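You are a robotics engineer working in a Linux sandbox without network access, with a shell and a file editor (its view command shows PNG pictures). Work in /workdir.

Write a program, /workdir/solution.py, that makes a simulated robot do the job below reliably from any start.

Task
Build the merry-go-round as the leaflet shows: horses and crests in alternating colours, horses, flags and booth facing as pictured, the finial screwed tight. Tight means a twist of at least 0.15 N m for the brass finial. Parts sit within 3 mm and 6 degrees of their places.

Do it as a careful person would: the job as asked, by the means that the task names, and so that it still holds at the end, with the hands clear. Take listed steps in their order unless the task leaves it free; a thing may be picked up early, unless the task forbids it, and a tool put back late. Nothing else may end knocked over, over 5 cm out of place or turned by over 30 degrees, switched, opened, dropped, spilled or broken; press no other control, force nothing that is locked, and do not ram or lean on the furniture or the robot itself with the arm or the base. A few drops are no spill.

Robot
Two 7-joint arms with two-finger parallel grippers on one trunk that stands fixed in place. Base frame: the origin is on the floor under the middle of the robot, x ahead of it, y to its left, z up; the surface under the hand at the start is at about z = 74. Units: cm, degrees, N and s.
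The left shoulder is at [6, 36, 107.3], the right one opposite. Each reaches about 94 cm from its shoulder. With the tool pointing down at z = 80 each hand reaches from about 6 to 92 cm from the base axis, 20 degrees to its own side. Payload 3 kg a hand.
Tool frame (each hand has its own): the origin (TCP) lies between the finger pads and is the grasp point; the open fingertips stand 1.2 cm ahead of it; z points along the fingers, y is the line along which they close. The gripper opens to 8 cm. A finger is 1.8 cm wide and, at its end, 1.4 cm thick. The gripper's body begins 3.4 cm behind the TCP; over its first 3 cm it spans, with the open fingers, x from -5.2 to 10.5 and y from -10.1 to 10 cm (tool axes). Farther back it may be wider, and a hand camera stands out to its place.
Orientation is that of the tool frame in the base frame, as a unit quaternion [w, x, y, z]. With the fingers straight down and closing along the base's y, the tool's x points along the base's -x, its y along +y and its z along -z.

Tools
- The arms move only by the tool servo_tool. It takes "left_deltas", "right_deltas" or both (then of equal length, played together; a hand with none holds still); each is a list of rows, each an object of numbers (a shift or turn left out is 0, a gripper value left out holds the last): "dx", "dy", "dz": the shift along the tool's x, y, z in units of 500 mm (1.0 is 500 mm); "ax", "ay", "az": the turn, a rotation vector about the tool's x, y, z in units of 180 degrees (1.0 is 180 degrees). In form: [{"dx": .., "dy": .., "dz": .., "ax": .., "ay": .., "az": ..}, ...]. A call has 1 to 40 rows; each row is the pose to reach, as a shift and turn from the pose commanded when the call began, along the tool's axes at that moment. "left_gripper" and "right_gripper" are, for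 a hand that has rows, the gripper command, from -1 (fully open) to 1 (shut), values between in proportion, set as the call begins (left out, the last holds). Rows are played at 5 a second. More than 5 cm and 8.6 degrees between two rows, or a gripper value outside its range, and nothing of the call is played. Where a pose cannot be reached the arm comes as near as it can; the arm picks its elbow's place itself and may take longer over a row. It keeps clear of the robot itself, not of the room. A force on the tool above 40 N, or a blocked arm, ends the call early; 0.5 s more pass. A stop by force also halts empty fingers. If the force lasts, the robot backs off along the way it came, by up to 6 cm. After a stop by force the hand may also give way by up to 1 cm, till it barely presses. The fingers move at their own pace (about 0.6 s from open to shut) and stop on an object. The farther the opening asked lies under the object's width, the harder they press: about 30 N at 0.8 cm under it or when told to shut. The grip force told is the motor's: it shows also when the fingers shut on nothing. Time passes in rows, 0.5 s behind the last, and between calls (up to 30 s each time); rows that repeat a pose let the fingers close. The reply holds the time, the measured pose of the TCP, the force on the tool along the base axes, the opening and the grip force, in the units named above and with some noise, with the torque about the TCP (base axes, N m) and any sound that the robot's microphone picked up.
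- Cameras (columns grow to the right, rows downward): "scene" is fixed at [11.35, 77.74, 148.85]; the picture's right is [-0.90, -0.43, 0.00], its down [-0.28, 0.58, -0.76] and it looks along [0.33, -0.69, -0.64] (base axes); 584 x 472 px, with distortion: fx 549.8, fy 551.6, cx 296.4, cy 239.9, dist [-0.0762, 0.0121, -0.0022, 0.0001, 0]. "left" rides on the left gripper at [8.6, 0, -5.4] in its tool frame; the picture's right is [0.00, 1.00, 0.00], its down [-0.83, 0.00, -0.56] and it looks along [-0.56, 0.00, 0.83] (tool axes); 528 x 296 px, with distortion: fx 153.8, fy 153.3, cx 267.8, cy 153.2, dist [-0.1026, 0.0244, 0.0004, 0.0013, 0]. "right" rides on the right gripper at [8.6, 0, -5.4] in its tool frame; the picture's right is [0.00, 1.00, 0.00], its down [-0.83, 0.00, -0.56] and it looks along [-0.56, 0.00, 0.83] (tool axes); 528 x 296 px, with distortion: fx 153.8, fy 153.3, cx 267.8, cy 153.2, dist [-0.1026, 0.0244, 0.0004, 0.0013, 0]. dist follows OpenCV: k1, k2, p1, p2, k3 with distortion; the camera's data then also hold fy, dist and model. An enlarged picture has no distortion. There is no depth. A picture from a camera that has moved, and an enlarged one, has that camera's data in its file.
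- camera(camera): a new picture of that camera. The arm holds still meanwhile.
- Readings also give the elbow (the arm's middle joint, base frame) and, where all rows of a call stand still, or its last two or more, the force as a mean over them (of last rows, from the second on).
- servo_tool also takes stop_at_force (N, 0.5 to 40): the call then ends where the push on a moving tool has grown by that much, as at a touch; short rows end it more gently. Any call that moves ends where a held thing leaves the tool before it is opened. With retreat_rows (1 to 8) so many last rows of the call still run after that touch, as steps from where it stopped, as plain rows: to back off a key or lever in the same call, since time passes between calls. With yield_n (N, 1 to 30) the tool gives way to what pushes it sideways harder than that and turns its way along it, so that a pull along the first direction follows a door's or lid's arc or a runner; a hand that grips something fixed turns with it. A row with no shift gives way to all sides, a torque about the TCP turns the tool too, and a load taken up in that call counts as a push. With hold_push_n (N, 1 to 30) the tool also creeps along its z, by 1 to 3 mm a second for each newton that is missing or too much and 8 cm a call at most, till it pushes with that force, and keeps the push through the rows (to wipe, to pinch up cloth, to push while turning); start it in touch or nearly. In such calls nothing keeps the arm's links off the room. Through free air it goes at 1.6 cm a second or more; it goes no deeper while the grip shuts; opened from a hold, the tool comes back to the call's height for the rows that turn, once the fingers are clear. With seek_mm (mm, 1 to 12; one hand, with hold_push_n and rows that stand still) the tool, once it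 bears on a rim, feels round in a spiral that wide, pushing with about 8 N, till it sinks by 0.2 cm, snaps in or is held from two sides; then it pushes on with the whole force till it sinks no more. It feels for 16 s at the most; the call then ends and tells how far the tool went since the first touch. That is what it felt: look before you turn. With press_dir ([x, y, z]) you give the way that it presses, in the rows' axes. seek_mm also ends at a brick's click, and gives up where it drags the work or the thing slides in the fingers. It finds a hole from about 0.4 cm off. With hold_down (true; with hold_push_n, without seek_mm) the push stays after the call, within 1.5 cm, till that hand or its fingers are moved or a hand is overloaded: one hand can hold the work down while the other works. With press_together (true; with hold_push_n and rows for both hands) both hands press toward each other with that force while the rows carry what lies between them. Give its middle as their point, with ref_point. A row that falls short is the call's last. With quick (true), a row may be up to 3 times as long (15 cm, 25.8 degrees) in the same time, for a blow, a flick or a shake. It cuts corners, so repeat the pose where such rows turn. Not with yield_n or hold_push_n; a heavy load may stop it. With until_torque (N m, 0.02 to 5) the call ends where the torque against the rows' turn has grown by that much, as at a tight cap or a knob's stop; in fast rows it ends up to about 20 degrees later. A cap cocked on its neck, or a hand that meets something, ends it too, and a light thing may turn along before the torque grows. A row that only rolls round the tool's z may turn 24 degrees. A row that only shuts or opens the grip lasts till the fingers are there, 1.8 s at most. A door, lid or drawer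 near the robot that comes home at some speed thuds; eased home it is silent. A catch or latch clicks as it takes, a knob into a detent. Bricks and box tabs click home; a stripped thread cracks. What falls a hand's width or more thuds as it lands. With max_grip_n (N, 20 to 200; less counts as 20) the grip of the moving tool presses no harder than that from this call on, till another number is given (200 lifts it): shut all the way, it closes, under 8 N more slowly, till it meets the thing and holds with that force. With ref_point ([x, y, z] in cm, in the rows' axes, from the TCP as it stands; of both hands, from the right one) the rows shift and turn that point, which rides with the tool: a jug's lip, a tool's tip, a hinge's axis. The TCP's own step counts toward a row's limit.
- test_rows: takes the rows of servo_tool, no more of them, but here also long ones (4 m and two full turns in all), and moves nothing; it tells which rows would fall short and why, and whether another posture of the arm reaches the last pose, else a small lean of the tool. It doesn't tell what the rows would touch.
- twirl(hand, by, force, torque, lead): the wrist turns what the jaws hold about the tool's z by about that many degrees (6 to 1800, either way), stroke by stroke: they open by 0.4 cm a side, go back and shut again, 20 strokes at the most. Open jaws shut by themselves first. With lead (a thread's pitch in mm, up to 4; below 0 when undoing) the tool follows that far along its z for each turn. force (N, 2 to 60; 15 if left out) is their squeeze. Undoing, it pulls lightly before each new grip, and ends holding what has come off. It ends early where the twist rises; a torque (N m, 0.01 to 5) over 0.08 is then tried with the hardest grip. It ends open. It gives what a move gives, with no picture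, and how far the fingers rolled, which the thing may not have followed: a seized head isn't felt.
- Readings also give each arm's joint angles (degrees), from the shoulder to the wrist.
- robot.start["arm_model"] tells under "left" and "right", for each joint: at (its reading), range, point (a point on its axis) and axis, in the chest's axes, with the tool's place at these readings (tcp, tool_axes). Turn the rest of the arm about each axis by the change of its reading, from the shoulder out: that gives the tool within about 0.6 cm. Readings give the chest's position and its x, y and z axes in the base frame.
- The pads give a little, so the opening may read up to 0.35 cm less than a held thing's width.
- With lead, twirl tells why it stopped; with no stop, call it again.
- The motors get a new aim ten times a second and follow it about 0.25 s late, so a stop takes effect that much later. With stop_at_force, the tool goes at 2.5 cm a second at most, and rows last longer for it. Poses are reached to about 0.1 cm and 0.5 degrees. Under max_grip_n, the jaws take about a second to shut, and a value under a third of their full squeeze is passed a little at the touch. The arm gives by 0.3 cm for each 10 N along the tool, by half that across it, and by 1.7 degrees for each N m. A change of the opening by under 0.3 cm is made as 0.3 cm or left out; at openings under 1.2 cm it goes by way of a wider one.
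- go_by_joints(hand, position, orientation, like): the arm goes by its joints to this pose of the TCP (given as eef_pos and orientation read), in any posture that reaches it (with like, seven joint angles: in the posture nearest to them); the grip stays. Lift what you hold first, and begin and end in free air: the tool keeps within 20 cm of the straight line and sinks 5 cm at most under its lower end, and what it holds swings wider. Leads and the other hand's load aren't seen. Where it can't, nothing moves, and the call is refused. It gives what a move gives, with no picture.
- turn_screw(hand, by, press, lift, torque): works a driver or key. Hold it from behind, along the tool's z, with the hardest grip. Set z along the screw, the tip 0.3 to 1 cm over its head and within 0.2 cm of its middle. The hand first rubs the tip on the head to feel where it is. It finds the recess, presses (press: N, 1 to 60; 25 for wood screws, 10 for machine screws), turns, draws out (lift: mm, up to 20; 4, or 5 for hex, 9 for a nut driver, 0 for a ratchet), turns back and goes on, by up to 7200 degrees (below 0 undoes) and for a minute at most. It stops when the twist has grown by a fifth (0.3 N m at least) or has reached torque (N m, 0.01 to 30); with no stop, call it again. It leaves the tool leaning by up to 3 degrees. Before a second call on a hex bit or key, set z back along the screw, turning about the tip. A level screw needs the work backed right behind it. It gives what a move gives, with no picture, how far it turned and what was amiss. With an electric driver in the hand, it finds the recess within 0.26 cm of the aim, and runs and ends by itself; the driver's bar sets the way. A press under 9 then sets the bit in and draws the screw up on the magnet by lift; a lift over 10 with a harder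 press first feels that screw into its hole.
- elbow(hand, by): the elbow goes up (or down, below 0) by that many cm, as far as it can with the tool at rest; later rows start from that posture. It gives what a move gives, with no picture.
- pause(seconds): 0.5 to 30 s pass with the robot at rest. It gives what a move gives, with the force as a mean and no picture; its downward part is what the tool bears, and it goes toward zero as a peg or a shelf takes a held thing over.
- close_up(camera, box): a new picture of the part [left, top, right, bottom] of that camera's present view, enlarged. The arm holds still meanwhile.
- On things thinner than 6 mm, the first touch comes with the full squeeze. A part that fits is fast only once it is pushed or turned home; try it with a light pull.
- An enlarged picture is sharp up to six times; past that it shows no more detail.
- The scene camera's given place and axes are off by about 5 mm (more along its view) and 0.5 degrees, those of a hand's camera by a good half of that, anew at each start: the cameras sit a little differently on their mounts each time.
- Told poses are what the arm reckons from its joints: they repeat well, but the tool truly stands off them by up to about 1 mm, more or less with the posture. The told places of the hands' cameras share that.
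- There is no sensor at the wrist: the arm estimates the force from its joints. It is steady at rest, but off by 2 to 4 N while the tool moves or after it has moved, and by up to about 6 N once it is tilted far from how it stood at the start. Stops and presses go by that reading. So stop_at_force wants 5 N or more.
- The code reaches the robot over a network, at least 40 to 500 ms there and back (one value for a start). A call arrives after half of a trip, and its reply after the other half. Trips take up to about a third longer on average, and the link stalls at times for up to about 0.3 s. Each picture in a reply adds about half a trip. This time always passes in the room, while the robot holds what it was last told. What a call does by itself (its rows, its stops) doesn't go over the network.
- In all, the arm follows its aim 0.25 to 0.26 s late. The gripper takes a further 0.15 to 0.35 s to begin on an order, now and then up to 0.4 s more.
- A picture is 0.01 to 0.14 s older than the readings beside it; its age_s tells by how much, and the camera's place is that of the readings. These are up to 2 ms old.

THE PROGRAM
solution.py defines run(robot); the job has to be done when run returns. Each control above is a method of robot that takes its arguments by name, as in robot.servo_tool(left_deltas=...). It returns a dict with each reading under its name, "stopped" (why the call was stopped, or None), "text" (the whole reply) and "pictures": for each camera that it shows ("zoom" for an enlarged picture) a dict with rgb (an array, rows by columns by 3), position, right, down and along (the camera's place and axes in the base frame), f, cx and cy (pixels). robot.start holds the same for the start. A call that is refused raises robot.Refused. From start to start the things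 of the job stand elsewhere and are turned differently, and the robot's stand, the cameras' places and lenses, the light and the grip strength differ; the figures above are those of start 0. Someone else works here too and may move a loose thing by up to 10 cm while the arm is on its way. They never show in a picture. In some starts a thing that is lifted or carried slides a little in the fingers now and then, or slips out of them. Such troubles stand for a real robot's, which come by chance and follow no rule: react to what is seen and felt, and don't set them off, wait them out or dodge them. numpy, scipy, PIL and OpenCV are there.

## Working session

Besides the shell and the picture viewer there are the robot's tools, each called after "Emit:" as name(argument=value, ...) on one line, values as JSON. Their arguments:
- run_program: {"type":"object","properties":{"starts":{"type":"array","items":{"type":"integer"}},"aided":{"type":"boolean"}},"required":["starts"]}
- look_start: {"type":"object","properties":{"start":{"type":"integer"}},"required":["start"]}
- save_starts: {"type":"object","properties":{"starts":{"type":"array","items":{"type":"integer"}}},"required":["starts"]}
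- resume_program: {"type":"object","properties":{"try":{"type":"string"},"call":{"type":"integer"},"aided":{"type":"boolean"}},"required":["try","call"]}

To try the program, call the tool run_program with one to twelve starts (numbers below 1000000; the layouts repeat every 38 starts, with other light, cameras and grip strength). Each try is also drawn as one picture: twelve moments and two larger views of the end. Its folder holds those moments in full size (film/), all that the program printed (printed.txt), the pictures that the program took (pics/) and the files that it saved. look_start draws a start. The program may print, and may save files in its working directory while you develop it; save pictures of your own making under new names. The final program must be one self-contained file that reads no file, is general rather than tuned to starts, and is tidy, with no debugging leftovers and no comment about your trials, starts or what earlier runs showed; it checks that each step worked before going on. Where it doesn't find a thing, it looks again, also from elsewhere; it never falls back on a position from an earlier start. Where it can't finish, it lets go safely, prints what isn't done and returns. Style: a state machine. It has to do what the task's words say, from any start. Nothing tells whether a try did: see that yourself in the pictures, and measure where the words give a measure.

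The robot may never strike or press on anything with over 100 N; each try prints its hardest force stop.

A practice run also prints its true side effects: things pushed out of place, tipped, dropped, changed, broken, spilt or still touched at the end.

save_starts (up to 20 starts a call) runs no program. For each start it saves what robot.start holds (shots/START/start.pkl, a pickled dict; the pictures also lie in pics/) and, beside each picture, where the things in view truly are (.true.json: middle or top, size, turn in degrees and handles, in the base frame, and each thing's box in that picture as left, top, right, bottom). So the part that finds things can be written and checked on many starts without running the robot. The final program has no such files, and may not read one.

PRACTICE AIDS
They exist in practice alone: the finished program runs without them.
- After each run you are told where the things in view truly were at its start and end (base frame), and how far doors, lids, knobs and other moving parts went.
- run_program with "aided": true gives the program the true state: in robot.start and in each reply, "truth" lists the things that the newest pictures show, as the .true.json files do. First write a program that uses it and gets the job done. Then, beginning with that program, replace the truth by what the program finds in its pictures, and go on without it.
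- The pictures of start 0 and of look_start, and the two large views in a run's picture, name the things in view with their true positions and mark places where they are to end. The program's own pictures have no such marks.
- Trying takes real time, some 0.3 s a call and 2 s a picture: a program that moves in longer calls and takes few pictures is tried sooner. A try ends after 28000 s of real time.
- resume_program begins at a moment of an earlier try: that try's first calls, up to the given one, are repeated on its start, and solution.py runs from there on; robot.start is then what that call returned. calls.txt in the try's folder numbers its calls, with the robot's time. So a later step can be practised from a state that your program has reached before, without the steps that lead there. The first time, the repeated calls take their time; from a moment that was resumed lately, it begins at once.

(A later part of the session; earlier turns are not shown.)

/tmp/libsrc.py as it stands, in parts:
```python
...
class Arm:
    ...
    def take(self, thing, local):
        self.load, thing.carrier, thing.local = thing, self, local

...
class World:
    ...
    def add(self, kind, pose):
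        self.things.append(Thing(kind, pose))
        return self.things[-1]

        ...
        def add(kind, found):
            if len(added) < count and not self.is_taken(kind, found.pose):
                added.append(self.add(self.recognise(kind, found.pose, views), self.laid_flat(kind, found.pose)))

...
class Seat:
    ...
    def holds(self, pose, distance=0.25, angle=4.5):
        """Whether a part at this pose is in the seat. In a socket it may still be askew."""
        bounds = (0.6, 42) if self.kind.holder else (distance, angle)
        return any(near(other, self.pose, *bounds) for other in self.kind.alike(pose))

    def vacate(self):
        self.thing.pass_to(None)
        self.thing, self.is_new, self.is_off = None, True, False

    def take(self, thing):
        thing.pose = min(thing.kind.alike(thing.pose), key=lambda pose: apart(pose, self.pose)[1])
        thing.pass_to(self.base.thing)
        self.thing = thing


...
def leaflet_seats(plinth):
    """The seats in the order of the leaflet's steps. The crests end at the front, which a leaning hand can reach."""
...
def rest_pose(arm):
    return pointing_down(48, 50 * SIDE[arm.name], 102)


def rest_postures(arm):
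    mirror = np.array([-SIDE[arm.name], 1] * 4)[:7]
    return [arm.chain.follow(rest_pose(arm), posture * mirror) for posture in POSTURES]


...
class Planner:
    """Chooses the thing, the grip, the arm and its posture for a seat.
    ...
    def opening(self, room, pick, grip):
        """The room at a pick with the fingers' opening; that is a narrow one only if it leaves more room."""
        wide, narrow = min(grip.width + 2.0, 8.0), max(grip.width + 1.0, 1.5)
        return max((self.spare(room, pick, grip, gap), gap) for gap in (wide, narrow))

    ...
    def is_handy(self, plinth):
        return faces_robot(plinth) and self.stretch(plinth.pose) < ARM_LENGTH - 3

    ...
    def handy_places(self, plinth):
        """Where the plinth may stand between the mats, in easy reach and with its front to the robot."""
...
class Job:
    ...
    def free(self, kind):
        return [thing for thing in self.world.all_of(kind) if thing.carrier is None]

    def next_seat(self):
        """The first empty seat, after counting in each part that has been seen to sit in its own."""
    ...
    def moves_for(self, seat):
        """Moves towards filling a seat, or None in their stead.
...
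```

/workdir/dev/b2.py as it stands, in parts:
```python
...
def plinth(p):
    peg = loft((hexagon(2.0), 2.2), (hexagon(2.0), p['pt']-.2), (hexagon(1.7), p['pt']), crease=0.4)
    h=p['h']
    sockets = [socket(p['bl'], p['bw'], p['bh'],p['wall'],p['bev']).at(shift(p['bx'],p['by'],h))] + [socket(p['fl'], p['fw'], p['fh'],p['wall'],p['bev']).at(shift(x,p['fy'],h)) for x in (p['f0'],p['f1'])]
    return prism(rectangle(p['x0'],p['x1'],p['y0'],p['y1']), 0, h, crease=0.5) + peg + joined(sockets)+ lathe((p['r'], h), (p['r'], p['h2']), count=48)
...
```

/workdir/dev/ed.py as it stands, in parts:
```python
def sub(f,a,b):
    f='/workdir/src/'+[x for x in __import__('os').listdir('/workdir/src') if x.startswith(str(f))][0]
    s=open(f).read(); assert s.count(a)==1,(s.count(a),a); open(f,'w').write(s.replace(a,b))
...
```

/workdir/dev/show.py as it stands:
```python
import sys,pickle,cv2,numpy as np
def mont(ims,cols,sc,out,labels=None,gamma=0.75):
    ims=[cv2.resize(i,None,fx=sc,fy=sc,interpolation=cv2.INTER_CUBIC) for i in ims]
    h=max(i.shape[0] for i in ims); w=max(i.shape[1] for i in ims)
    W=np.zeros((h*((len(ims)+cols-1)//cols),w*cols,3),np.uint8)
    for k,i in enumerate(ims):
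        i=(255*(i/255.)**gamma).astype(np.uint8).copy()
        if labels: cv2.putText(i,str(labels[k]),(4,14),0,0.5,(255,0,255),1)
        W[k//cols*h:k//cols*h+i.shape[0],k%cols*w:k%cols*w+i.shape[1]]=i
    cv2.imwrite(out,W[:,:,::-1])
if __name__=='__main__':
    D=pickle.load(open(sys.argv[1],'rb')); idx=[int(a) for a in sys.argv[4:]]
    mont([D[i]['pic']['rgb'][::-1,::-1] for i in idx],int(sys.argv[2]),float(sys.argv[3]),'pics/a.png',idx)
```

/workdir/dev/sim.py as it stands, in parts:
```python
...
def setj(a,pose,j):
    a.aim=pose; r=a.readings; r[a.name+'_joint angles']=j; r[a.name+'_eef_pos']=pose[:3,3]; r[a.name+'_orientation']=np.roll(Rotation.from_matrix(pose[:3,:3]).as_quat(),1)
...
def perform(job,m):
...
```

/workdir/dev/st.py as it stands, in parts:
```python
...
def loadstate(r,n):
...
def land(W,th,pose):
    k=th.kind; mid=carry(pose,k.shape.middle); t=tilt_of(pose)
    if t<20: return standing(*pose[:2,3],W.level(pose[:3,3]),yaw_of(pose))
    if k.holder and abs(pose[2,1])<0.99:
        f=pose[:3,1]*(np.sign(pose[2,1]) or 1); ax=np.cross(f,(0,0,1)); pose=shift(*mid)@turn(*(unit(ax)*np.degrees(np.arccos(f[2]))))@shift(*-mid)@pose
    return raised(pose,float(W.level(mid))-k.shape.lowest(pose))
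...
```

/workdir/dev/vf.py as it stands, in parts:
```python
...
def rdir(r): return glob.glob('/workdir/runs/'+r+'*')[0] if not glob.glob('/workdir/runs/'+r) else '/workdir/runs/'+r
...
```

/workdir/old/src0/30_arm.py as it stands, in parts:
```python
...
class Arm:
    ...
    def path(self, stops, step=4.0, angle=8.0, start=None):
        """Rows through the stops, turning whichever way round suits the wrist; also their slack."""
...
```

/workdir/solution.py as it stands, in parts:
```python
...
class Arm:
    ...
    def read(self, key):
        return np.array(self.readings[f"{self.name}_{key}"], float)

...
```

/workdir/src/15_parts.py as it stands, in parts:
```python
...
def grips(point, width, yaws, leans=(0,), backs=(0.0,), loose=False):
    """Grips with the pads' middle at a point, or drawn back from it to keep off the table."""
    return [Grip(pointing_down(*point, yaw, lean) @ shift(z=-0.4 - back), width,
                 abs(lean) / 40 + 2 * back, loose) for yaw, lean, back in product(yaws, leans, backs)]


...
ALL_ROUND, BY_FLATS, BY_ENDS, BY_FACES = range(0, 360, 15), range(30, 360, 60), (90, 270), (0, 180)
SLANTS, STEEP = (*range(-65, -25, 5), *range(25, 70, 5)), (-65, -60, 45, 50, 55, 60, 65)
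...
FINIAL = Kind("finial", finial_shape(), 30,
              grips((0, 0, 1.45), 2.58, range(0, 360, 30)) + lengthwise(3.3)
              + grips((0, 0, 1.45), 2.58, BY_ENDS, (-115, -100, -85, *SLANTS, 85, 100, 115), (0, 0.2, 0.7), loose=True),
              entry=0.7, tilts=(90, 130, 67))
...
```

```bash
cd /workdir/dev && cat > v3.py <<'E'
from sim import *
def prep(r):
    n=int(os.path.basename(sorted(glob.glob(rdir(r)+'/st/*_PLAN.pkl'))[0])[:4]); job=loadstate(r,n); W=job.world
    job.robot=type('R',(),dict(Refused=Ref)); job.is_tight=True; job.seats=leaflet_seats(job.plinth); pl=job.plinth.thing
    for a in job.arms.values(): setj(a,rest_pose(a),rest_postures(a)[0])
    P=Planner(W,job.arms.values(),[],0)
    if not P.is_handy(pl):
        hp=P.handy_places(pl)
        if hp: pl.pose=min(hp,key=lambda s:s[1])[0].pose
    for s in job.seats[:16]:
        f=job.free(s.kind); th=f[0] if f else W.add(s.kind,s.pose); th.pose=s.pose; s.take(th)
    return job
if __name__=='__main__':
  R={}
  for d in sorted(glob.glob('/workdir/runs/0[345]*_start*')):
    if d.split('/')[-1][:3]>='034' and glob.glob(d+'/st/0024_SURVEY.pkl')+glob.glob(d+'/st/*_SURVEY.pkl') and glob.glob(d+'/st/*_PLAN.pkl'): R[int(d.split('start')[1])%38]=d.split('/')[-1]
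  out=[]
  for L in sorted(R)[int(sys.argv[1])::2]:
    job=prep(R[L]); W=job.world; s=''
    for n in range(12):
        seat=job.next_seat()
        if seat is None or not job.free(seat.kind): s+='' if seat is None else '?'; break
        seat.attempts+=1; m=next(filter(None,job.moves_for(seat)),None)
        if m is None: seat.attempts+=2; s+=' NONE'; continue
        P=Planner(W,job.arms.values(),[],0); sp=P.opening(P.room_without(),m.pick,m.grip)[0]
        s+=' '+m.thing.kind.name[:2]+('' if m.seat is seat else '>' if m.seat not in job.seats else '!')+('%.2f'%sp if sp<0.4 else '')
        for o in job.seats:
            if o.thing is m.thing: o.vacate()
        bad=perform(job,m)
        if bad: s+='('+bad+')'; job.failed.append((m.arm,m.pick))
        else: m.thing.pose=m.seat.pose if m.seat.base else land(W,m.thing,m.seat.pose)
    print('L%d'%L,s,flush=True)
E
(python v3.py 0 > /tmp/a0 2>&1 & python v3.py 1 > /tmp/a1 2>&1; wait); cat /tmp/a0 /tmp/a1 | sort -V | tr '\n' ';'
```

```text
L0  fi0.34 bo fl> fl fl> fl;L1  fi>0.32 fi> fi bo fl fl;L2  fi>0.39 fi bo fl fl;L3  fi>0.35 fi>0.25 fi bo fl fl;L4  fi>0.30 fi bo> bo fl fl;L5  fi>0.21 fi bo> bo fl fl;L6  bo> fi> fi> fi>0.35 fi bo fl fl;L7  fi>0.32 fi bo fl fl;L8  fi bo>0.30 bo fl fl;L9  fi bo fl fl;L10  fi>0.30 fi bo> bo fl fl;L11  fi> fi> fi bo fl fl;L12  fi> fi bo fl fl;L13  fi>0.25 fi>0.23 fi bo0.40 fl fl;L14  fi>0.21 fi bo fl> fl fl> fl;L15  fi> fi> fi bo>0.32 bo fl fl;L16  fi bo>0.27 bo fl fl;L17  fi>0.18 fi bo fl fl;L18  fi>0.22 fi bo> bo fl fl;L19  fi>0.20 fi bo fl fl;L20  fi0.38 bo fl fl;L21 ?;L22  fi>0.24 fi>0.23 fi bo fl fl;L23  fi>0.36 fi> fi bo fl fl;L24  fi>0.19 fi bo fl fl;L25  fl! fl> fl! fl> fl! fl> fl! fl> fl! fl> fl! fl>;L26  fi>0.27 fi bo fl fl;L27  fi>0.31 fi bo fl fl;L28  fi bo fl> fl fl> fl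;L29  fi>0.25 fi bo fl fl;L30  fi bo>0.38 bo fl fl;L31  fi0.36 fl! fl> fl! fl> fl! fl> fl! fl> fl! fl> fl!;L32  fi>0.40 fi> fi bo> bo fl fl;L33  fi>0.36 fi bo fl fl;L34  fi bo fl fl;L35  fi0.34 bo>0.30 bo fl> fl fl> fl;L36  fi>0.24 fi> fi bo> bo fl fl;L37  fi>0.39 fi>0.21 fi bo> bo fl fl;
```

```bash
cd /workdir/dev && python - <<'E'
from ed import sub
sub(15,'''              + grips((0, 0, 1.45), 2.58, BY_ENDS, (-115, -100, -85, *SLANTS, 85, 100, 115), (0, 0.2, 0.7), loose=True),''',
'''              + grips((0, 0, 1.45), 2.58, BY_ENDS, SLANTS + OVERHANGS, (0, 0.2, 0.7), loose=True),''')
sub(15,'''(-65, -60, 45, 50, 55, 60, 65)
''','''(-65, -60, 45, 50, 55, 60, 65)
OVERHANGS = (*range(-145, -80, 15), *range(85, 150, 15))
''')
sub(60,'''        for seat in self.seats:
            for thing in self.free(seat.kind):
                if seat.thing is None and seat.holds(thing.pose) and (seat.kind is not FINIAL or self.is_tight):
                    seat.take(thing)
            if seat.thing is None:
                return seat
        return None
''','''        for seat in self.seats:
            for thing in self.free(seat.kind) if seat.base.thing else ():
                if seat.thing is None and seat.holds(thing.pose) and (seat.kind is not FINIAL or self.is_tight):
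                    seat.take(thing)
        return next((seat for seat in self.seats if seat.thing is None), None)
''')
E
sed -n 224,232p ../src/15_parts.py; (python v3.py 0 > /tmp/b0 2>&1 & python v3.py 1 > /tmp/b1 2>&1; wait); cat /tmp/a0 /tmp/a1 | sort -V > /tmp/a; cat /tmp/b0 /tmp/b1 | sort -V > /tmp/b; diff /tmp/a /tmp/b | grep '^>' | tr '\n' ';'; grep -E "^APPROACH.*(booth|flag)" ../runs/0[34]*_start{31,69,107,145,183,221}/log.txt 2>/dev/null| cut -c9-130
```

```text
FLAG_SEATS = shift(6.0, -9.9, 1.6), shift(0.8, -9.9, 1.6)
HORSE_SEATS = [turn(z=60 * k) @ shift(0, -5.4, 0.6) for k in range(6)]
CREST_SEATS = [turn(z=60 * k) @ shift(0, -6.8, 0.5) for k in range(6)]
ALL_ROUND, BY_FLATS, BY_ENDS, BY_FACES = range(0, 360, 15), range(30, 360, 60), (90, 270), (0, 180)
SLANTS, STEEP = (*range(-65, -25, 5), *range(25, 70, 5)), (-65, -60, 45, 50, 55, 60, 65)
OVERHANGS = (*range(-145, -80, 15), *range(85, 150, 15))

MAT = Kind("mat", mat_shape(), 90)
LEAFLET = Kind("leaflet", leaflet_shape())
> L22  fi>0.36 fi>0.25 fi bo fl fl;> L25  fi> fi> fi bo fl fl;> L31  fi0.36 fl! bo0.24 fl;030_start31/log.txt:APPROACH call 700 real 1190 flag right seat at [ 48.21 -36.55  78.25] yaws 1 -9 leans 40 40 cost 2.64 
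030_start31/log.txt:APPROACH call 726 real 1239 flag right seat at [ 53.19 -36.45  78.22] yaws 1 -7 leans 40 40 cost 3.15 
031_start69/log.txt:APPROACH call 554 real 1132 booth right REST at [ 42.56 -29.83  75.01] yaws 65 -25 leans 2 2 cost 5.68
031_start69/log.txt:APPROACH call 573 real 1158 booth right seat at [ 65.16 -31.46  75.89] yaws -25 171 leans 23 65 cost 5
031_start69/log.txt:APPROACH call 598 real 1203 flag right seat at [ 48.22 -36.54  78.26] yaws -0 -7 leans 40 39 cost 3.43
031_start69/log.txt:APPROACH call 626 real 1254 flag right seat at [ 53.21 -36.4   78.26] yaws 1 -7 leans 41 40 cost 2.92 
041_start221/log.txt:APPROACH call 583 real 1226 flag right seat at [ 48.19 -36.41  78.33] yaws 0 -11 leans 40 40 cost 3.4
041_start221/log.txt:APPROACH call 610 real 1281 flag right REST at [51.74 -4.38 79.2 ] yaws -7 2 leans 45 40 cost 3.29 No
041_start221/log.txt:APPROACH call 636 real 1357 booth right REST at [ 42.55 -29.78  75.01] yaws 65 -25 leans 1 1 cost 5.4
041_start221/log.txt:APPROACH call 658 real 1391 booth right seat at [ 65.1  -31.39  76.01] yaws -25 173 leans 34 55 cost 
041_start221/log.txt:APPROACH call 683 real 1440 flag right seat at [ 48.03 -36.61  78.27] yaws 2 -7 leans 40 40 cost 3.40
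041_start221/log.txt:APPROACH call 711 real 1484 flag right seat at [ 53.16 -36.3   78.34] yaws 1 -7 leans 41 40 cost 3.65
```

```bash
cd /workdir && cat src/*.py > solution.py && cp solution.py dev/final_054.py && diff dev/final_051.py solution.py; awk 'length>122' solution.py | wc -l; python -c "import ast;ast.parse(open('solution.py').read())"; free -m | head -2
```

```text
478a479
> OVERHANGS = (*range(-145, -80, 15), *range(85, 150, 15))
514c515
<               + grips((0, 0, 1.45), 2.58, BY_ENDS, (-115, -100, -85, *SLANTS, 85, 100, 115), (0, 0.2, 0.7), loose=True),
---
>               + grips((0, 0, 1.45), 2.58, BY_ENDS, SLANTS + OVERHANGS, (0, 0.2, 0.7), loose=True),
2126c2127
<             for thing in self.free(seat.kind):
---
>             for thing in self.free(seat.kind) if seat.base.thing else ():
2129,2131c2130
<             if seat.thing is None:
<                 return seat
<         return None
---
>         return next((seat for seat in self.seats if seat.thing is None), None)
0
               total        used        free      shared  buff/cache   available
Mem:            3984         441        3343          13         487        3542
```

Emit:
run_program(starts=[286,287,288,289,290,291,292,293,294,295,296,297])

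```text
start 286: the program ran to its end; ended at 1595 s after 707 calls; force stops 0; side effects: none; picture: runs/054_start286/film.png
truly, at the start (base frame, cm): fairground plinth middle [74.1, 6.2, 76.9], turned 171.0 degrees; round platform middle [74.3, 45.0, 75.8], turned -90.0 degrees; carousel horse middle [62.7, 49.7, 78.6], turned -90.0 degrees; carousel horse middle [57.5, 42.7, 78.6], turned -90.0 degrees; carousel horse middle [79.7, 30.7, 78.6], turned -90.0 degrees; carousel horse middle [57.5, 49.7, 78.6], turned -90.0 degrees; carousel horse middle [75.1, 30.7, 78.6], turned -90.0 degrees; carousel horse middle [70.5, 30.7, 78.6], turned -90.0 degrees; centre column middle [61.4, -21.6, 80.3], turned -72.0 degrees; upper deck middle [74.7, -27.1, 75.5], turned -89.0 degrees; painted crest middle [57.4, -12.6, 76.3], turned -89.0 degrees; painted crest middle [62.0, -12.4, 76.3], turned -89.0 degrees; painted crest middle [71.2, -12.2, 76.3], turned -89.0 degrees; painted crest middle [66.6, -12.3, 76.3], turned -89.0 degrees; painted crest middle [75.8, -12.1, 76.3], turned -89.0 degrees; painted crest middle [80.4, -12.0, 76.3], turned -89.0 degrees
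truly, at the end (base frame, cm): fairground plinth middle [64.1, 2.3, 76.9], turned -90.0 degrees; round platform middle [65.8, 2.3, 77.3], turned -91.0 degrees; carousel horse middle [68.6, 7.0, 80.7], turned 150.0 degrees; carousel horse middle [63.2, -2.3, 80.7], turned -31.0 degrees; carousel horse middle [68.5, -2.3, 80.7], turned 29.0 degrees; carousel horse middle [63.2, 7.0, 80.7], turned -150.0 degrees; carousel horse middle [60.5, 2.3, 80.7], turned -91.0 degrees; carousel horse middle [71.3, 2.3, 80.7], turned 89.0 degrees; centre column middle [65.8, 2.4, 84.0], turned -91.0 degrees; upper deck middle [65.8, 2.4, 85.6], turned -91.0 degrees; painted crest middle [69.2, 8.2, 86.9], turned 149.0 degrees; painted crest middle [72.6, 2.2, 86.9], turned -91.0 degrees; painted crest middle [69.1, -3.6, 86.9], turned -151.0 degrees; painted crest middle [62.5, 8.3, 86.9], turned -151.0 degrees; painted crest middle [59.0, 2.5, 86.9], turned 89.0 degrees; painted crest middle [62.3, -3.5, 86.9], turned 149.0 degrees
The merry-go-round is built and its finial is tight.

start 287: the program ran to its end; ended at 1534 s after 824 calls; force stops 0; side effects: none; picture: runs/054_start287/film.png
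truly, at the start (base frame, cm): fairground plinth middle [62.5, -0.2, 76.9], turned -138.0 degrees; round platform middle [76.5, 40.7, 75.8], turned 24.0 degrees; carousel horse middle [58.6, 39.4, 78.6], turned -92.0 degrees; carousel horse middle [53.2, 32.6, 78.6], turned -92.0 degrees; carousel horse middle [75.0, 19.9, 78.6], turned -92.0 degrees; carousel horse middle [53.4, 39.6, 78.6], turned -92.0 degrees; carousel horse middle [70.4, 20.0, 78.6], turned -92.0 degrees; carousel horse middle [65.8, 20.2, 78.6], turned -92.0 degrees; centre column middle [58.4, -32.9, 80.3], turned -22.0 degrees; upper deck middle [73.8, -42.1, 75.5], turned 10.0 degrees; painted crest middle [52.5, -23.2, 76.3], turned -90.0 degrees; painted crest middle [57.1, -23.2, 76.3], turned -90.0 degrees; painted crest middle [66.3, -23.2, 76.3], turned -90.0 degrees; painted crest middle [61.7, -23.2, 76.3], turned -90.0 degrees; painted crest middle [70.9, -23.2, 76.3], turned -90.0 degrees; painted crest middle [75.5, -23.2, 76.3], turned -90.0 degrees
truly, at the end (base frame, cm): fairground plinth middle [62.3, -0.2, 76.9], turned -94.0 degrees; round platform middle [64.0, -0.3, 77.3], turned 24.0 degrees; carousel horse middle [67.1, 4.1, 80.7], turned 144.0 degrees; carousel horse middle [60.9, -4.7, 80.7], turned -36.0 degrees; carousel horse middle [66.3, -5.2, 80.7], turned 25.0 degrees; carousel horse middle [61.7, 4.6, 80.7], turned -155.0 degrees; carousel horse middle [58.7, 0.2, 80.7], turned -96.0 degrees; carousel horse middle [69.4, -0.7, 80.7], turned 85.0 degrees; centre column middle [64.0, -0.3, 84.0], turned -35.0 degrees; upper deck middle [64.0, -0.2, 85.6], turned 25.0 degrees; painted crest middle [67.9, 5.3, 86.9], turned 145.0 degrees; painted crest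 middle [70.8, -0.9, 86.9], turned -95.0 degrees; painted crest middle [66.8, -6.4, 86.9], turned -155.0 degrees; painted crest middle [61.2, 6.0, 86.9], turned -155.0 degrees; painted crest middle [57.2, 0.4, 86.9], turned -95.0 degrees; painted crest middle [60.1, -5.8, 86.9], turned 145.0 degrees
The merry-go-round is built and its finial is tight.

start 288: the program ran to its end; ended at 1400 s after 710 calls; force stops 0; side effects: none; picture: runs/054_start288/film.png
truly, at the start (base frame, cm): fairground plinth middle [60.3, 3.8, 76.9], turned -30.0 degrees; round platform middle [73.1, 42.9, 75.8], turned 8.0 degrees; carousel horse middle [53.9, 44.3, 78.6], turned -92.0 degrees; carousel horse middle [48.5, 37.5, 78.6], turned -92.0 degrees; carousel horse middle [70.3, 24.8, 78.6], turned -92.0 degrees; carousel horse middle [48.7, 44.5, 78.6], turned -92.0 degrees; carousel horse middle [65.7, 25.0, 78.6], turned -92.0 degrees; carousel horse middle [61.1, 25.1, 78.6], turned -92.0 degrees; centre column middle [53.8, -31.4, 80.3], turned 6.0 degrees; upper deck middle [70.2, -36.2, 75.5], turned -116.0 degrees; painted crest middle [47.2, -22.3, 76.3], turned -86.0 degrees; painted crest middle [51.8, -22.0, 76.3], turned -86.0 degrees; painted crest middle [61.0, -21.3, 76.3], turned -86.0 degrees; painted crest middle [56.4, -21.7, 76.3], turned -86.0 degrees; painted crest middle [65.6, -21.0, 76.3], turned -86.0 degrees; painted crest middle [70.2, -20.7, 76.3], turned -86.0 degrees
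truly, at the end (base frame, cm): fairground plinth middle [60.3, 3.8, 76.9], turned -90.0 degrees; round platform middle [62.0, 3.8, 77.3], turned 30.0 degrees; carousel horse middle [64.6, 8.5, 80.7], turned 150.0 degrees; carousel horse middle [59.3, -0.9, 80.7], turned -30.0 degrees; carousel horse middle [64.7, -0.8, 80.7], turned 30.0 degrees; carousel horse middle [59.3, 8.5, 80.7], turned -150.0 degrees; carousel horse middle [56.6, 3.8, 80.7], turned -91.0 degrees; carousel horse middle [67.4, 3.9, 80.7], turned 89.0 degrees; centre column middle [62.0, 3.8, 84.0], turned 29.0 degrees; upper deck middle [62.0, 3.9, 85.6], turned -91.0 degrees; painted crest middle [65.5, 9.7, 86.9], turned 150.0 degrees; painted crest middle [68.8, 3.8, 86.9], turned 89.0 degrees; painted crest middle [65.3, -2.1, 86.9], turned -151.0 degrees; painted crest middle [58.7, 9.8, 86.9], turned -151.0 degrees; painted crest middle [55.2, 4.0, 86.9], turned 89.0 degrees; painted crest middle [58.5, -2.0, 86.9], turned -31.0 degrees
The merry-go-round is built and its finial is tight.

start 289: the program ran to its end; ended at 1339 s after 729 calls; force stops 0; side effects: none; picture: runs/054_start289/film.png
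truly, at the start (base frame, cm): fairground plinth middle [57.0, 7.3, 76.9], turned 61.0 degrees; round platform middle [72.3, 42.3, 75.8], turned -163.0 degrees; carousel horse middle [52.5, 47.8, 78.6], turned -91.0 degrees; carousel horse middle [47.2, 40.9, 78.6], turned -91.0 degrees; carousel horse middle [69.3, 28.6, 78.6], turned -91.0 degrees; carousel horse middle [47.3, 47.9, 78.6], turned -91.0 degrees; carousel horse middle [64.7, 28.6, 78.6], turned -91.0 degrees; carousel horse middle [60.1, 28.7, 78.6], turned -91.0 degrees; centre column middle [53.5, -24.7, 80.3], turned 10.0 degrees; upper deck middle [73.7, -30.3, 75.5], turned -98.0 degrees; painted crest middle [47.5, -13.2, 76.3], turned -90.0 degrees; painted crest middle [52.1, -13.2, 76.3], turned -90.0 degrees; painted crest middle [61.3, -13.2, 76.3], turned -90.0 degrees; painted crest middle [56.7, -13.2, 76.3], turned -90.0 degrees; painted crest middle [65.9, -13.2, 76.3], turned -90.0 degrees; painted crest middle [70.5, -13.2, 76.3], turned -90.0 degrees
truly, at the end (base frame, cm): fairground plinth middle [57.0, 7.3, 76.9], turned -90.0 degrees; round platform middle [58.7, 7.3, 77.3], turned -150.0 degrees; carousel horse middle [61.4, 12.0, 80.7], turned 150.0 degrees; carousel horse middle [56.1, 2.6, 80.7], turned -30.0 degrees; carousel horse middle [61.5, 2.7, 80.7], turned 30.0 degrees; carousel horse middle [56.0, 12.0, 80.7], turned -150.0 degrees; carousel horse middle [53.3, 7.2, 80.7], turned -90.0 degrees; carousel horse middle [64.1, 7.4, 80.7], turned 90.0 degrees; centre column middle [58.7, 7.3, 84.0], turned 30.0 degrees; upper deck middle [58.7, 7.3, 85.6], turned -88.0 degrees; painted crest middle [62.0, 13.2, 86.9], turned 152.0 degrees; painted crest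 middle [65.5, 7.5, 86.9], turned -88.0 degrees; painted crest middle [52.0, 7.1, 86.9], turned -88.0 degrees; painted crest middle [55.2, 13.0, 86.9], turned -149.0 degrees; painted crest middle [62.3, 1.5, 86.9], turned -148.0 degrees; painted crest middle [55.5, 1.3, 86.9], turned 152.0 degrees
The merry-go-round is built and its finial is tight.

start 290: the program ran to its end; ended at 1414 s after 717 calls; force stops 0; side effects: none; picture: runs/054_start290/film.png
truly, at the start (base frame, cm): fairground plinth middle [63.4, -4.8, 76.9], turned 119.0 degrees; round platform middle [71.9, 37.5, 75.8], turned -78.0 degrees; carousel horse middle [57.9, 37.5, 78.6], turned -96.0 degrees; carousel horse middle [52.1, 31.1, 78.6], turned -96.0 degrees; carousel horse middle [72.9, 16.8, 78.6], turned -96.0 degrees; carousel horse middle [52.8, 38.0, 78.6], turned -96.0 degrees; carousel horse middle [68.3, 17.3, 78.6], turned -96.0 degrees; carousel horse middle [63.8, 17.8, 78.6], turned -96.0 degrees; centre column middle [57.1, -34.9, 80.3], turned 13.0 degrees; upper deck middle [73.8, -40.6, 75.5], turned 141.0 degrees; painted crest middle [52.5, -23.2, 76.3], turned -90.0 degrees; painted crest middle [57.1, -23.2, 76.3], turned -90.0 degrees; painted crest middle [66.3, -23.2, 76.3], turned -90.0 degrees; painted crest middle [61.7, -23.2, 76.3], turned -90.0 degrees; painted crest middle [70.9, -23.2, 76.3], turned -90.0 degrees; painted crest middle [75.5, -23.2, 76.3], turned -90.0 degrees
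truly, at the end (base frame, cm): fairground plinth middle [61.4, -2.8, 76.9], turned -90.0 degrees; round platform middle [63.1, -2.9, 77.3], turned -90.0 degrees; carousel horse middle [65.7, 1.9, 80.7], turned 150.0 degrees; carousel horse middle [68.5, -2.7, 80.7], turned 90.0 degrees; carousel horse middle [65.9, -7.4, 80.7], turned 30.0 degrees; carousel horse middle [60.3, 1.8, 80.7], turned -150.0 degrees; carousel horse middle [57.7, -3.0, 80.7], turned -90.0 degrees; carousel horse middle [60.5, -7.6, 80.7], turned -30.0 degrees; centre column middle [63.1, -2.9, 84.0], turned -31.0 degrees; upper deck middle [63.1, -2.9, 85.6], turned 149.0 degrees; painted crest middle [66.6, 3.0, 86.9], turned 150.0 degrees; painted crest middle [69.9, -3.0, 86.9], turned -91.0 degrees; painted crest middle [66.5, -8.8, 86.9], turned -151.0 degrees; painted crest middle [59.8, 3.0, 86.9], turned -151.0 degrees; painted crest middle [56.3, -2.8, 86.9], turned -91.0 degrees; painted crest middle [59.7, -8.7, 86.9], turned 149.0 degrees
The merry-go-round is built and its finial is tight.

start 291: the program ran to its end; ended at 1345 s after 749 calls; force stops 0; side effects: none; picture: runs/054_start291/film.png
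truly, at the start (base frame, cm): fairground plinth middle [61.8, 7.4, 76.9], turned 5.0 degrees; round platform middle [70.0, 48.9, 75.8], turned -115.0 degrees; carousel horse middle [53.2, 48.0, 78.6], turned -97.0 degrees; carousel horse middle [47.3, 41.7, 78.6], turned -97.0 degrees; carousel horse middle [68.0, 27.2, 78.6], turned -97.0 degrees; carousel horse middle [48.1, 48.6, 78.6], turned -97.0 degrees; carousel horse middle [63.4, 27.7, 78.6], turned -97.0 degrees; carousel horse middle [58.8, 28.3, 78.6], turned -97.0 degrees; centre column middle [54.3, -18.9, 80.3], turned -108.0 degrees; upper deck middle [69.7, -26.6, 75.5], turned 24.0 degrees; painted crest middle [47.0, -11.8, 76.3], turned -86.0 degrees; painted crest middle [51.6, -11.5, 76.3], turned -86.0 degrees; painted crest middle [60.7, -10.9, 76.3], turned -86.0 degrees; painted crest middle [56.2, -11.2, 76.3], turned -86.0 degrees; painted crest middle [65.3, -10.6, 76.3], turned -86.0 degrees; painted crest middle [69.9, -10.3, 76.3], turned -86.0 degrees
truly, at the end (base frame, cm): fairground plinth middle [57.7, 7.2, 76.9], turned -90.0 degrees; round platform middle [59.4, 7.1, 77.3], turned -91.0 degrees; carousel horse middle [62.1, 11.8, 80.7], turned 149.0 degrees; carousel horse middle [56.7, 2.5, 80.7], turned -31.0 degrees; carousel horse middle [62.1, 2.4, 80.7], turned 29.0 degrees; carousel horse middle [56.7, 11.8, 80.7], turned -151.0 degrees; carousel horse middle [54.0, 7.2, 80.7], turned -91.0 degrees; carousel horse middle [64.8, 7.1, 80.7], turned 89.0 degrees; centre column middle [59.4, 7.2, 84.0], turned -90.0 degrees; upper deck middle [59.4, 7.2, 85.6], turned 30.0 degrees; painted crest middle [62.8, 13.0, 86.9], turned -30.0 degrees; painted crest middle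 [66.2, 7.1, 86.9], turned -90.0 degrees; painted crest middle [62.7, 1.3, 86.9], turned -150.0 degrees; painted crest middle [56.0, 13.1, 86.9], turned -150.0 degrees; painted crest middle [52.6, 7.2, 86.9], turned -90.0 degrees; painted crest middle [55.9, 1.3, 86.9], turned 149.0 degrees
The merry-go-round is built and its finial is tight.

start 292: the program ran to its end; ended at 1191 s after 683 calls; force stops 0; side effects: none; picture: runs/054_start292/film.png
truly, at the start (base frame, cm): fairground plinth middle [53.2, 3.0, 76.9], turned 159.0 degrees; round platform middle [61.2, 44.0, 75.8], turned 131.0 degrees; carousel horse middle [45.3, 42.1, 78.6], turned -93.0 degrees; carousel horse middle [39.8, 35.4, 78.6], turned -93.0 degrees; carousel horse middle [61.4, 22.4, 78.6], turned -93.0 degrees; carousel horse middle [40.1, 42.4, 78.6], turned -93.0 degrees; carousel horse middle [56.8, 22.6, 78.6], turned -93.0 degrees; carousel horse middle [52.2, 22.8, 78.6], turned -93.0 degrees; centre column middle [46.3, -28.4, 80.3], turned 0.0 degrees; upper deck middle [67.0, -35.0, 75.5], turned -82.0 degrees; painted crest middle [42.1, -19.5, 76.3], turned -90.0 degrees; painted crest middle [46.7, -19.5, 76.3], turned -90.0 degrees; painted crest middle [55.9, -19.6, 76.3], turned -90.0 degrees; painted crest middle [51.3, -19.5, 76.3], turned -90.0 degrees; painted crest middle [60.5, -19.6, 76.3], turned -90.0 degrees; painted crest middle [65.1, -19.7, 76.3], turned -90.0 degrees
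truly, at the end (base frame, cm): fairground plinth middle [53.1, 3.1, 76.9], turned -90.0 degrees; round platform middle [54.8, 3.1, 77.3], turned 149.0 degrees; carousel horse middle [57.5, 7.7, 80.7], turned 150.0 degrees; carousel horse middle [52.2, -1.6, 80.7], turned -31.0 degrees; carousel horse middle [57.5, -1.6, 80.7], turned 30.0 degrees; carousel horse middle [52.2, 7.8, 80.7], turned -151.0 degrees; carousel horse middle [49.5, 3.1, 80.7], turned -91.0 degrees; carousel horse middle [60.2, 3.1, 80.7], turned 89.0 degrees; centre column middle [54.9, 3.1, 84.0], turned -31.0 degrees; upper deck middle [54.9, 3.1, 85.6], turned -91.0 degrees; painted crest middle [58.3, 9.0, 86.9], turned 149.0 degrees; painted crest middle [61.7, 3.1, 86.9], turned -91.0 degrees; painted crest middle [58.2, -2.8, 86.9], turned -151.0 degrees; painted crest middle [51.6, 9.0, 86.9], turned -151.0 degrees; painted crest middle [48.1, 3.2, 86.9], turned -91.0 degrees; painted crest middle [51.4, -2.7, 86.9], turned 149.0 degrees
The merry-go-round is built and its finial is tight.

start 293: the program ran to its end; ended at 1354 s after 700 calls; force stops 0; side effects: none; picture: runs/054_start293/film.png
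truly, at the start (base frame, cm): fairground plinth middle [62.7, 13.7, 76.9], turned -99.0 degrees; round platform middle [74.5, 56.0, 75.8], turned -51.0 degrees; carousel horse middle [56.8, 54.1, 78.6], turned -94.0 degrees; carousel horse middle [51.1, 47.5, 78.6], turned -94.0 degrees; carousel horse middle [72.4, 33.9, 78.6], turned -94.0 degrees; carousel horse middle [51.6, 54.4, 78.6], turned -94.0 degrees; carousel horse middle [67.8, 34.2, 78.6], turned -94.0 degrees; carousel horse middle [63.2, 34.6, 78.6], turned -94.0 degrees; centre column middle [53.3, -12.6, 80.3], turned -97.0 degrees; upper deck middle [72.4, -23.7, 75.5], turned 31.0 degrees; painted crest middle [52.3, -3.8, 76.3], turned -97.0 degrees; painted crest middle [56.9, -4.4, 76.3], turned -97.0 degrees; painted crest middle [66.0, -5.5, 76.3], turned -97.0 degrees; painted crest middle [61.5, -5.0, 76.3], turned -97.0 degrees; painted crest middle [70.6, -6.1, 76.3], turned -97.0 degrees; painted crest middle [75.2, -6.6, 76.3], turned -97.0 degrees
truly, at the end (base frame, cm): fairground plinth middle [56.7, 9.6, 76.9], turned -90.0 degrees; round platform middle [58.4, 9.6, 77.3], turned -31.0 degrees; carousel horse middle [61.1, 14.3, 80.7], turned 149.0 degrees; carousel horse middle [63.8, 9.6, 80.7], turned 89.0 degrees; carousel horse middle [61.1, 4.9, 80.7], turned 29.0 degrees; carousel horse middle [55.7, 14.3, 80.7], turned -151.0 degrees; carousel horse middle [53.0, 9.7, 80.7], turned -91.0 degrees; carousel horse middle [55.7, 5.0, 80.7], turned -31.0 degrees; centre column middle [58.4, 9.7, 84.0], turned -91.0 degrees; upper deck middle [58.4, 9.7, 85.6], turned 29.0 degrees; painted crest middle [61.7, 3.8, 86.9], turned -151.0 degrees; painted crest middle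 [55.1, 15.6, 86.9], turned -151.0 degrees; painted crest middle [51.6, 9.8, 86.9], turned -91.0 degrees; painted crest middle [65.2, 9.5, 86.9], turned -91.0 degrees; painted crest middle [61.9, 15.5, 86.9], turned -31.0 degrees; painted crest middle [54.9, 3.8, 86.9], turned 149.0 degrees
The merry-go-round is built and its finial is tight.

start 294: the program ran to its end; ended at 1311 s after 747 calls; force stops 0; side effects: none; picture: runs/054_start294/film.png
truly, at the start (base frame, cm): fairground plinth middle [50.8, 9.8, 76.9], turned 0.0 degrees; round platform middle [58.2, 53.0, 75.8], turned -166.0 degrees; carousel horse middle [43.2, 51.0, 78.6], turned -91.0 degrees; carousel horse middle [37.8, 44.1, 78.6], turned -91.0 degrees; carousel horse middle [59.7, 31.6, 78.6], turned -91.0 degrees; carousel horse middle [38.0, 51.1, 78.6], turned -91.0 degrees; carousel horse middle [55.1, 31.7, 78.6], turned -91.0 degrees; carousel horse middle [50.5, 31.8, 78.6], turned -91.0 degrees; centre column middle [39.5, -16.8, 80.3], turned -90.0 degrees; upper deck middle [63.1, -26.0, 75.5], turned -171.0 degrees; painted crest middle [37.5, -8.2, 76.3], turned -90.0 degrees; painted crest middle [42.1, -8.2, 76.3], turned -90.0 degrees; painted crest middle [51.3, -8.2, 76.3], turned -90.0 degrees; painted crest middle [46.7, -8.2, 76.3], turned -90.0 degrees; painted crest middle [55.9, -8.2, 76.3], turned -90.0 degrees; painted crest middle [60.5, -8.2, 76.3], turned -90.0 degrees
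truly, at the end (base frame, cm): fairground plinth middle [50.8, 9.5, 76.9], turned -89.0 degrees; round platform middle [52.5, 9.5, 77.3], turned -149.0 degrees; carousel horse middle [55.3, 4.9, 80.7], turned 31.0 degrees; carousel horse middle [49.9, 4.8, 80.7], turned -29.0 degrees; carousel horse middle [55.1, 14.3, 80.7], turned 150.0 degrees; carousel horse middle [49.7, 14.2, 80.7], turned -149.0 degrees; carousel horse middle [47.1, 9.4, 80.7], turned -89.0 degrees; carousel horse middle [57.9, 9.6, 80.7], turned 90.0 degrees; centre column middle [52.5, 9.5, 84.0], turned -89.0 degrees; upper deck middle [52.5, 9.5, 85.6], turned 150.0 degrees; painted crest middle [55.9, 15.4, 86.9], turned -30.0 degrees; painted crest middle [59.3, 9.5, 86.9], turned 90.0 degrees; painted crest middle [55.9, 3.6, 86.9], turned -150.0 degrees; painted crest middle [49.1, 15.4, 86.9], turned -150.0 degrees; painted crest middle [45.7, 9.5, 86.9], turned -90.0 degrees; painted crest middle [49.1, 3.6, 86.9], turned -30.0 degrees
The merry-go-round is built and its finial is tight.

start 295: the program ran to its end; ended at 1291 s after 717 calls; force stops 0; side effects: none; picture: runs/054_start295/film.png
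truly, at the start (base frame, cm): fairground plinth middle [60.4, 3.2, 76.9], turned 111.0 degrees; round platform middle [63.1, 42.7, 75.8], turned -86.0 degrees; carousel horse middle [51.2, 46.6, 78.6], turned -86.0 degrees; carousel horse middle [46.5, 39.3, 78.6], turned -86.0 degrees; carousel horse middle [69.4, 28.7, 78.6], turned -86.0 degrees; carousel horse middle [46.0, 46.3, 78.6], turned -86.0 degrees; carousel horse middle [64.8, 28.5, 78.6], turned -86.0 degrees; carousel horse middle [60.2, 28.2, 78.6], turned -86.0 degrees; centre column middle [49.4, -23.6, 80.3], turned -88.0 degrees; upper deck middle [73.7, -33.2, 75.5], turned 95.0 degrees; painted crest middle [47.1, -15.1, 76.3], turned -88.0 degrees; painted crest middle [51.7, -14.9, 76.3], turned -88.0 degrees; painted crest middle [60.9, -14.5, 76.3], turned -88.0 degrees; painted crest middle [56.3, -14.7, 76.3], turned -88.0 degrees; painted crest middle [65.5, -14.3, 76.3], turned -88.0 degrees; painted crest middle [70.0, -14.1, 76.3], turned -88.0 degrees
truly, at the end (base frame, cm): fairground plinth middle [60.6, 3.2, 76.9], turned -90.0 degrees; round platform middle [62.3, 3.2, 77.3], turned -91.0 degrees; carousel horse middle [65.0, 7.9, 80.7], turned 149.0 degrees; carousel horse middle [59.6, -1.5, 80.7], turned -31.0 degrees; carousel horse middle [65.0, -1.5, 80.7], turned 30.0 degrees; carousel horse middle [59.6, 7.8, 80.7], turned -151.0 degrees; carousel horse middle [56.9, 3.2, 80.7], turned -91.0 degrees; carousel horse middle [67.7, 3.2, 80.7], turned 89.0 degrees; centre column middle [62.3, 3.2, 84.0], turned -91.0 degrees; upper deck middle [62.3, 3.2, 85.6], turned 88.0 degrees; painted crest middle [65.9, 9.0, 86.9], turned 149.0 degrees; painted crest middle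 [69.1, 3.0, 86.9], turned -92.0 degrees; painted crest middle [65.5, -2.8, 86.9], turned -152.0 degrees; painted crest middle [59.1, 9.2, 86.9], turned -152.0 degrees; painted crest middle [55.5, 3.4, 86.9], turned -92.0 degrees; painted crest middle [58.7, -2.6, 86.9], turned 148.0 degrees
The merry-go-round is built and its finial is tight.

start 296: the program ran to its end; ended at 1294 s after 734 calls; force stops 0; side effects: none; picture: runs/054_start296/film.png
truly, at the start (base frame, cm): fairground plinth middle [66.1, 8.9, 76.9], turned 83.0 degrees; round platform middle [83.0, 47.8, 75.8], turned 79.0 degrees; carousel horse middle [62.5, 49.5, 78.6], turned -91.0 degrees; carousel horse middle [57.2, 42.6, 78.6], turned -91.0 degrees; carousel horse middle [79.1, 30.2, 78.6], turned -91.0 degrees; carousel horse middle [57.3, 49.6, 78.6], turned -91.0 degrees; carousel horse middle [74.5, 30.3, 78.6], turned -91.0 degrees; carousel horse middle [69.9, 30.4, 78.6], turned -91.0 degrees; centre column middle [57.5, -19.6, 80.3], turned -91.0 degrees; upper deck middle [71.6, -27.9, 75.5], turned -1.0 degrees; painted crest middle [55.6, -10.9, 76.3], turned -91.0 degrees; painted crest middle [60.2, -11.0, 76.3], turned -91.0 degrees; painted crest middle [69.4, -11.1, 76.3], turned -91.0 degrees; painted crest middle [64.8, -11.1, 76.3], turned -91.0 degrees; painted crest middle [74.0, -11.2, 76.3], turned -91.0 degrees; painted crest middle [78.6, -11.2, 76.3], turned -91.0 degrees
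truly, at the end (base frame, cm): fairground plinth middle [61.7, 2.9, 76.9], turned -90.0 degrees; round platform middle [63.5, 2.9, 77.3], turned 90.0 degrees; carousel horse middle [66.1, 7.6, 80.7], turned 149.0 degrees; carousel horse middle [60.8, -1.8, 80.7], turned -30.0 degrees; carousel horse middle [66.2, -1.7, 80.7], turned 30.0 degrees; carousel horse middle [60.7, 7.5, 80.7], turned -150.0 degrees; carousel horse middle [58.1, 2.8, 80.7], turned -90.0 degrees; carousel horse middle [68.9, 3.0, 80.7], turned 90.0 degrees; centre column middle [63.4, 2.9, 84.0], turned -90.0 degrees; upper deck middle [63.5, 2.9, 85.6], turned 29.0 degrees; painted crest middle [67.0, 8.7, 86.9], turned 149.0 degrees; painted crest middle [70.2, 2.7, 86.9], turned -91.0 degrees; painted crest middle [66.8, -3.1, 86.9], turned -151.0 degrees; painted crest middle [60.2, 8.8, 86.9], turned -151.0 degrees; painted crest middle [56.6, 3.0, 86.9], turned -91.0 degrees; painted crest middle [59.9, -3.0, 86.9], turned 149.0 degrees
The merry-go-round is built and its finial is tight.

start 297: the program ran to its end; ended at 1291 s after 668 calls; force stops 0; side effects: none; picture: runs/054_start297/film.png
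truly, at the start (base frame, cm): fairground plinth middle [61.0, 0.8, 76.9], turned -97.0 degrees; round platform middle [60.6, 42.0, 75.8], turned 27.0 degrees; carousel horse middle [49.9, 38.0, 78.6], turned -80.0 degrees; carousel horse middle [46.0, 30.3, 78.6], turned -80.0 degrees; carousel horse middle [69.9, 22.2, 78.6], turned -80.0 degrees; carousel horse middle [44.8, 37.2, 78.6], turned -80.0 degrees; carousel horse middle [65.4, 21.5, 78.6], turned -80.0 degrees; carousel horse middle [60.9, 20.7, 78.6], turned -80.0 degrees; centre column middle [49.7, -24.7, 80.3], turned -89.0 degrees; upper deck middle [69.1, -33.2, 75.5], turned 175.0 degrees; painted crest middle [47.5, -16.1, 76.3], turned -89.0 degrees; painted crest middle [52.1, -16.0, 76.3], turned -89.0 degrees; painted crest middle [61.3, -15.9, 76.3], turned -89.0 degrees; painted crest middle [56.7, -15.9, 76.3], turned -89.0 degrees; painted crest middle [65.9, -15.8, 76.3], turned -89.0 degrees; painted crest middle [70.5, -15.7, 76.3], turned -89.0 degrees
truly, at the end (base frame, cm): fairground plinth middle [61.0, 0.8, 76.9], turned -97.0 degrees; round platform middle [62.7, 0.6, 77.3], turned 23.0 degrees; carousel horse middle [57.3, 1.2, 80.7], turned -97.0 degrees; carousel horse middle [59.5, -3.7, 80.7], turned -37.0 degrees; carousel horse middle [65.8, 5.0, 80.7], turned 143.0 degrees; carousel horse middle [60.5, 5.6, 80.7], turned -157.0 degrees; carousel horse middle [64.9, -4.3, 80.7], turned 23.0 degrees; carousel horse middle [68.0, 0.1, 80.7], turned 82.0 degrees; centre column middle [62.7, 0.6, 84.0], turned -97.0 degrees; upper deck middle [62.7, 0.6, 85.6], turned -157.0 degrees; painted crest middle [66.8, 6.0, 86.9], turned 143.0 degrees; painted crest middle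 [69.5, -0.2, 86.9], turned -97.0 degrees; painted crest middle [65.4, -5.6, 86.9], turned -157.0 degrees; painted crest middle [60.1, 6.9, 86.9], turned -158.0 degrees; painted crest middle [56.0, 1.5, 86.9], turned -97.0 degrees; painted crest middle [58.6, -4.7, 86.9], turned 143.0 degrees
The merry-go-round is built and its finial is tight.
```

```bash
cd /workdir && cmp solution.py dev/final_054.py && echo same && cd dev && cat pe.py && python pe.py 054 2 286 287 288 289 290 291 && ls -la pics/a.png && ls /workdir | head -30
```

```text
same
"""pe.py RUN k start...: the k-th last pictures of each try"""
import sys,glob,cv2,os,json,numpy as np
from show import mont
ims=[];lab=[]
for s in sys.argv[3:]:
    fs=sorted(glob.glob('/workdir/runs/%s_start%s/pics/*_zoom.png'%(sys.argv[1],s)),key=lambda f:int(os.path.basename(f).split('_')[0]))
    for k in sys.argv[2].split(','):
        ims.append(cv2.imread(fs[-int(k)])[::-1,::-1,::-1]); lab.append(s+':'+k)
mont(ims,3 if len(ims)!=4 else 2,1.15,'/workdir/pics/a.png',lab)ls: cannot access 'pics/a.png': No such file or directory
```

```bash
cd /workdir/dev && python pe.py 054 2 286 287 288 289 290 291 && cp /workdir/pics/a.png /workdir/pics/e1.png && python pe.py 054 2 292 293 294 295 296 297 && cp /workdir/pics/a.png /workdir/pics/e2.png; ls /workdir/runs/054_start286; for s in $(seq 286 297); do echo $s $(grep -c ' camera' /workdir/runs/054_start$s/calls.txt) $(wc -l < /workdir/runs/054_start$s/calls.txt); done; head -12 /workdir/runs/054_start286/calls.txt | cut -c1-160
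```

```text
calls.txt
film
film.png
pics
printed.txt
solution.py
286 12 707
287 20 824
288 8 710
289 8 729
290 8 717
291 8 749
292 8 683
293 8 700
294 8 747
295 8 717
296 8 734
297 8 668
1 3.2 s test_rows
2 6.7 s servo_tool
3 7.3 s test_rows
4 11.9 s servo_tool
5 12.6 s close_up
6 13.3 s test_rows
7 16.6 s servo_tool
8 17.1 s close_up
9 17.9 s test_rows
10 21.4 s servo_tool
11 21.9 s close_up
12 22.7 s close_up
```

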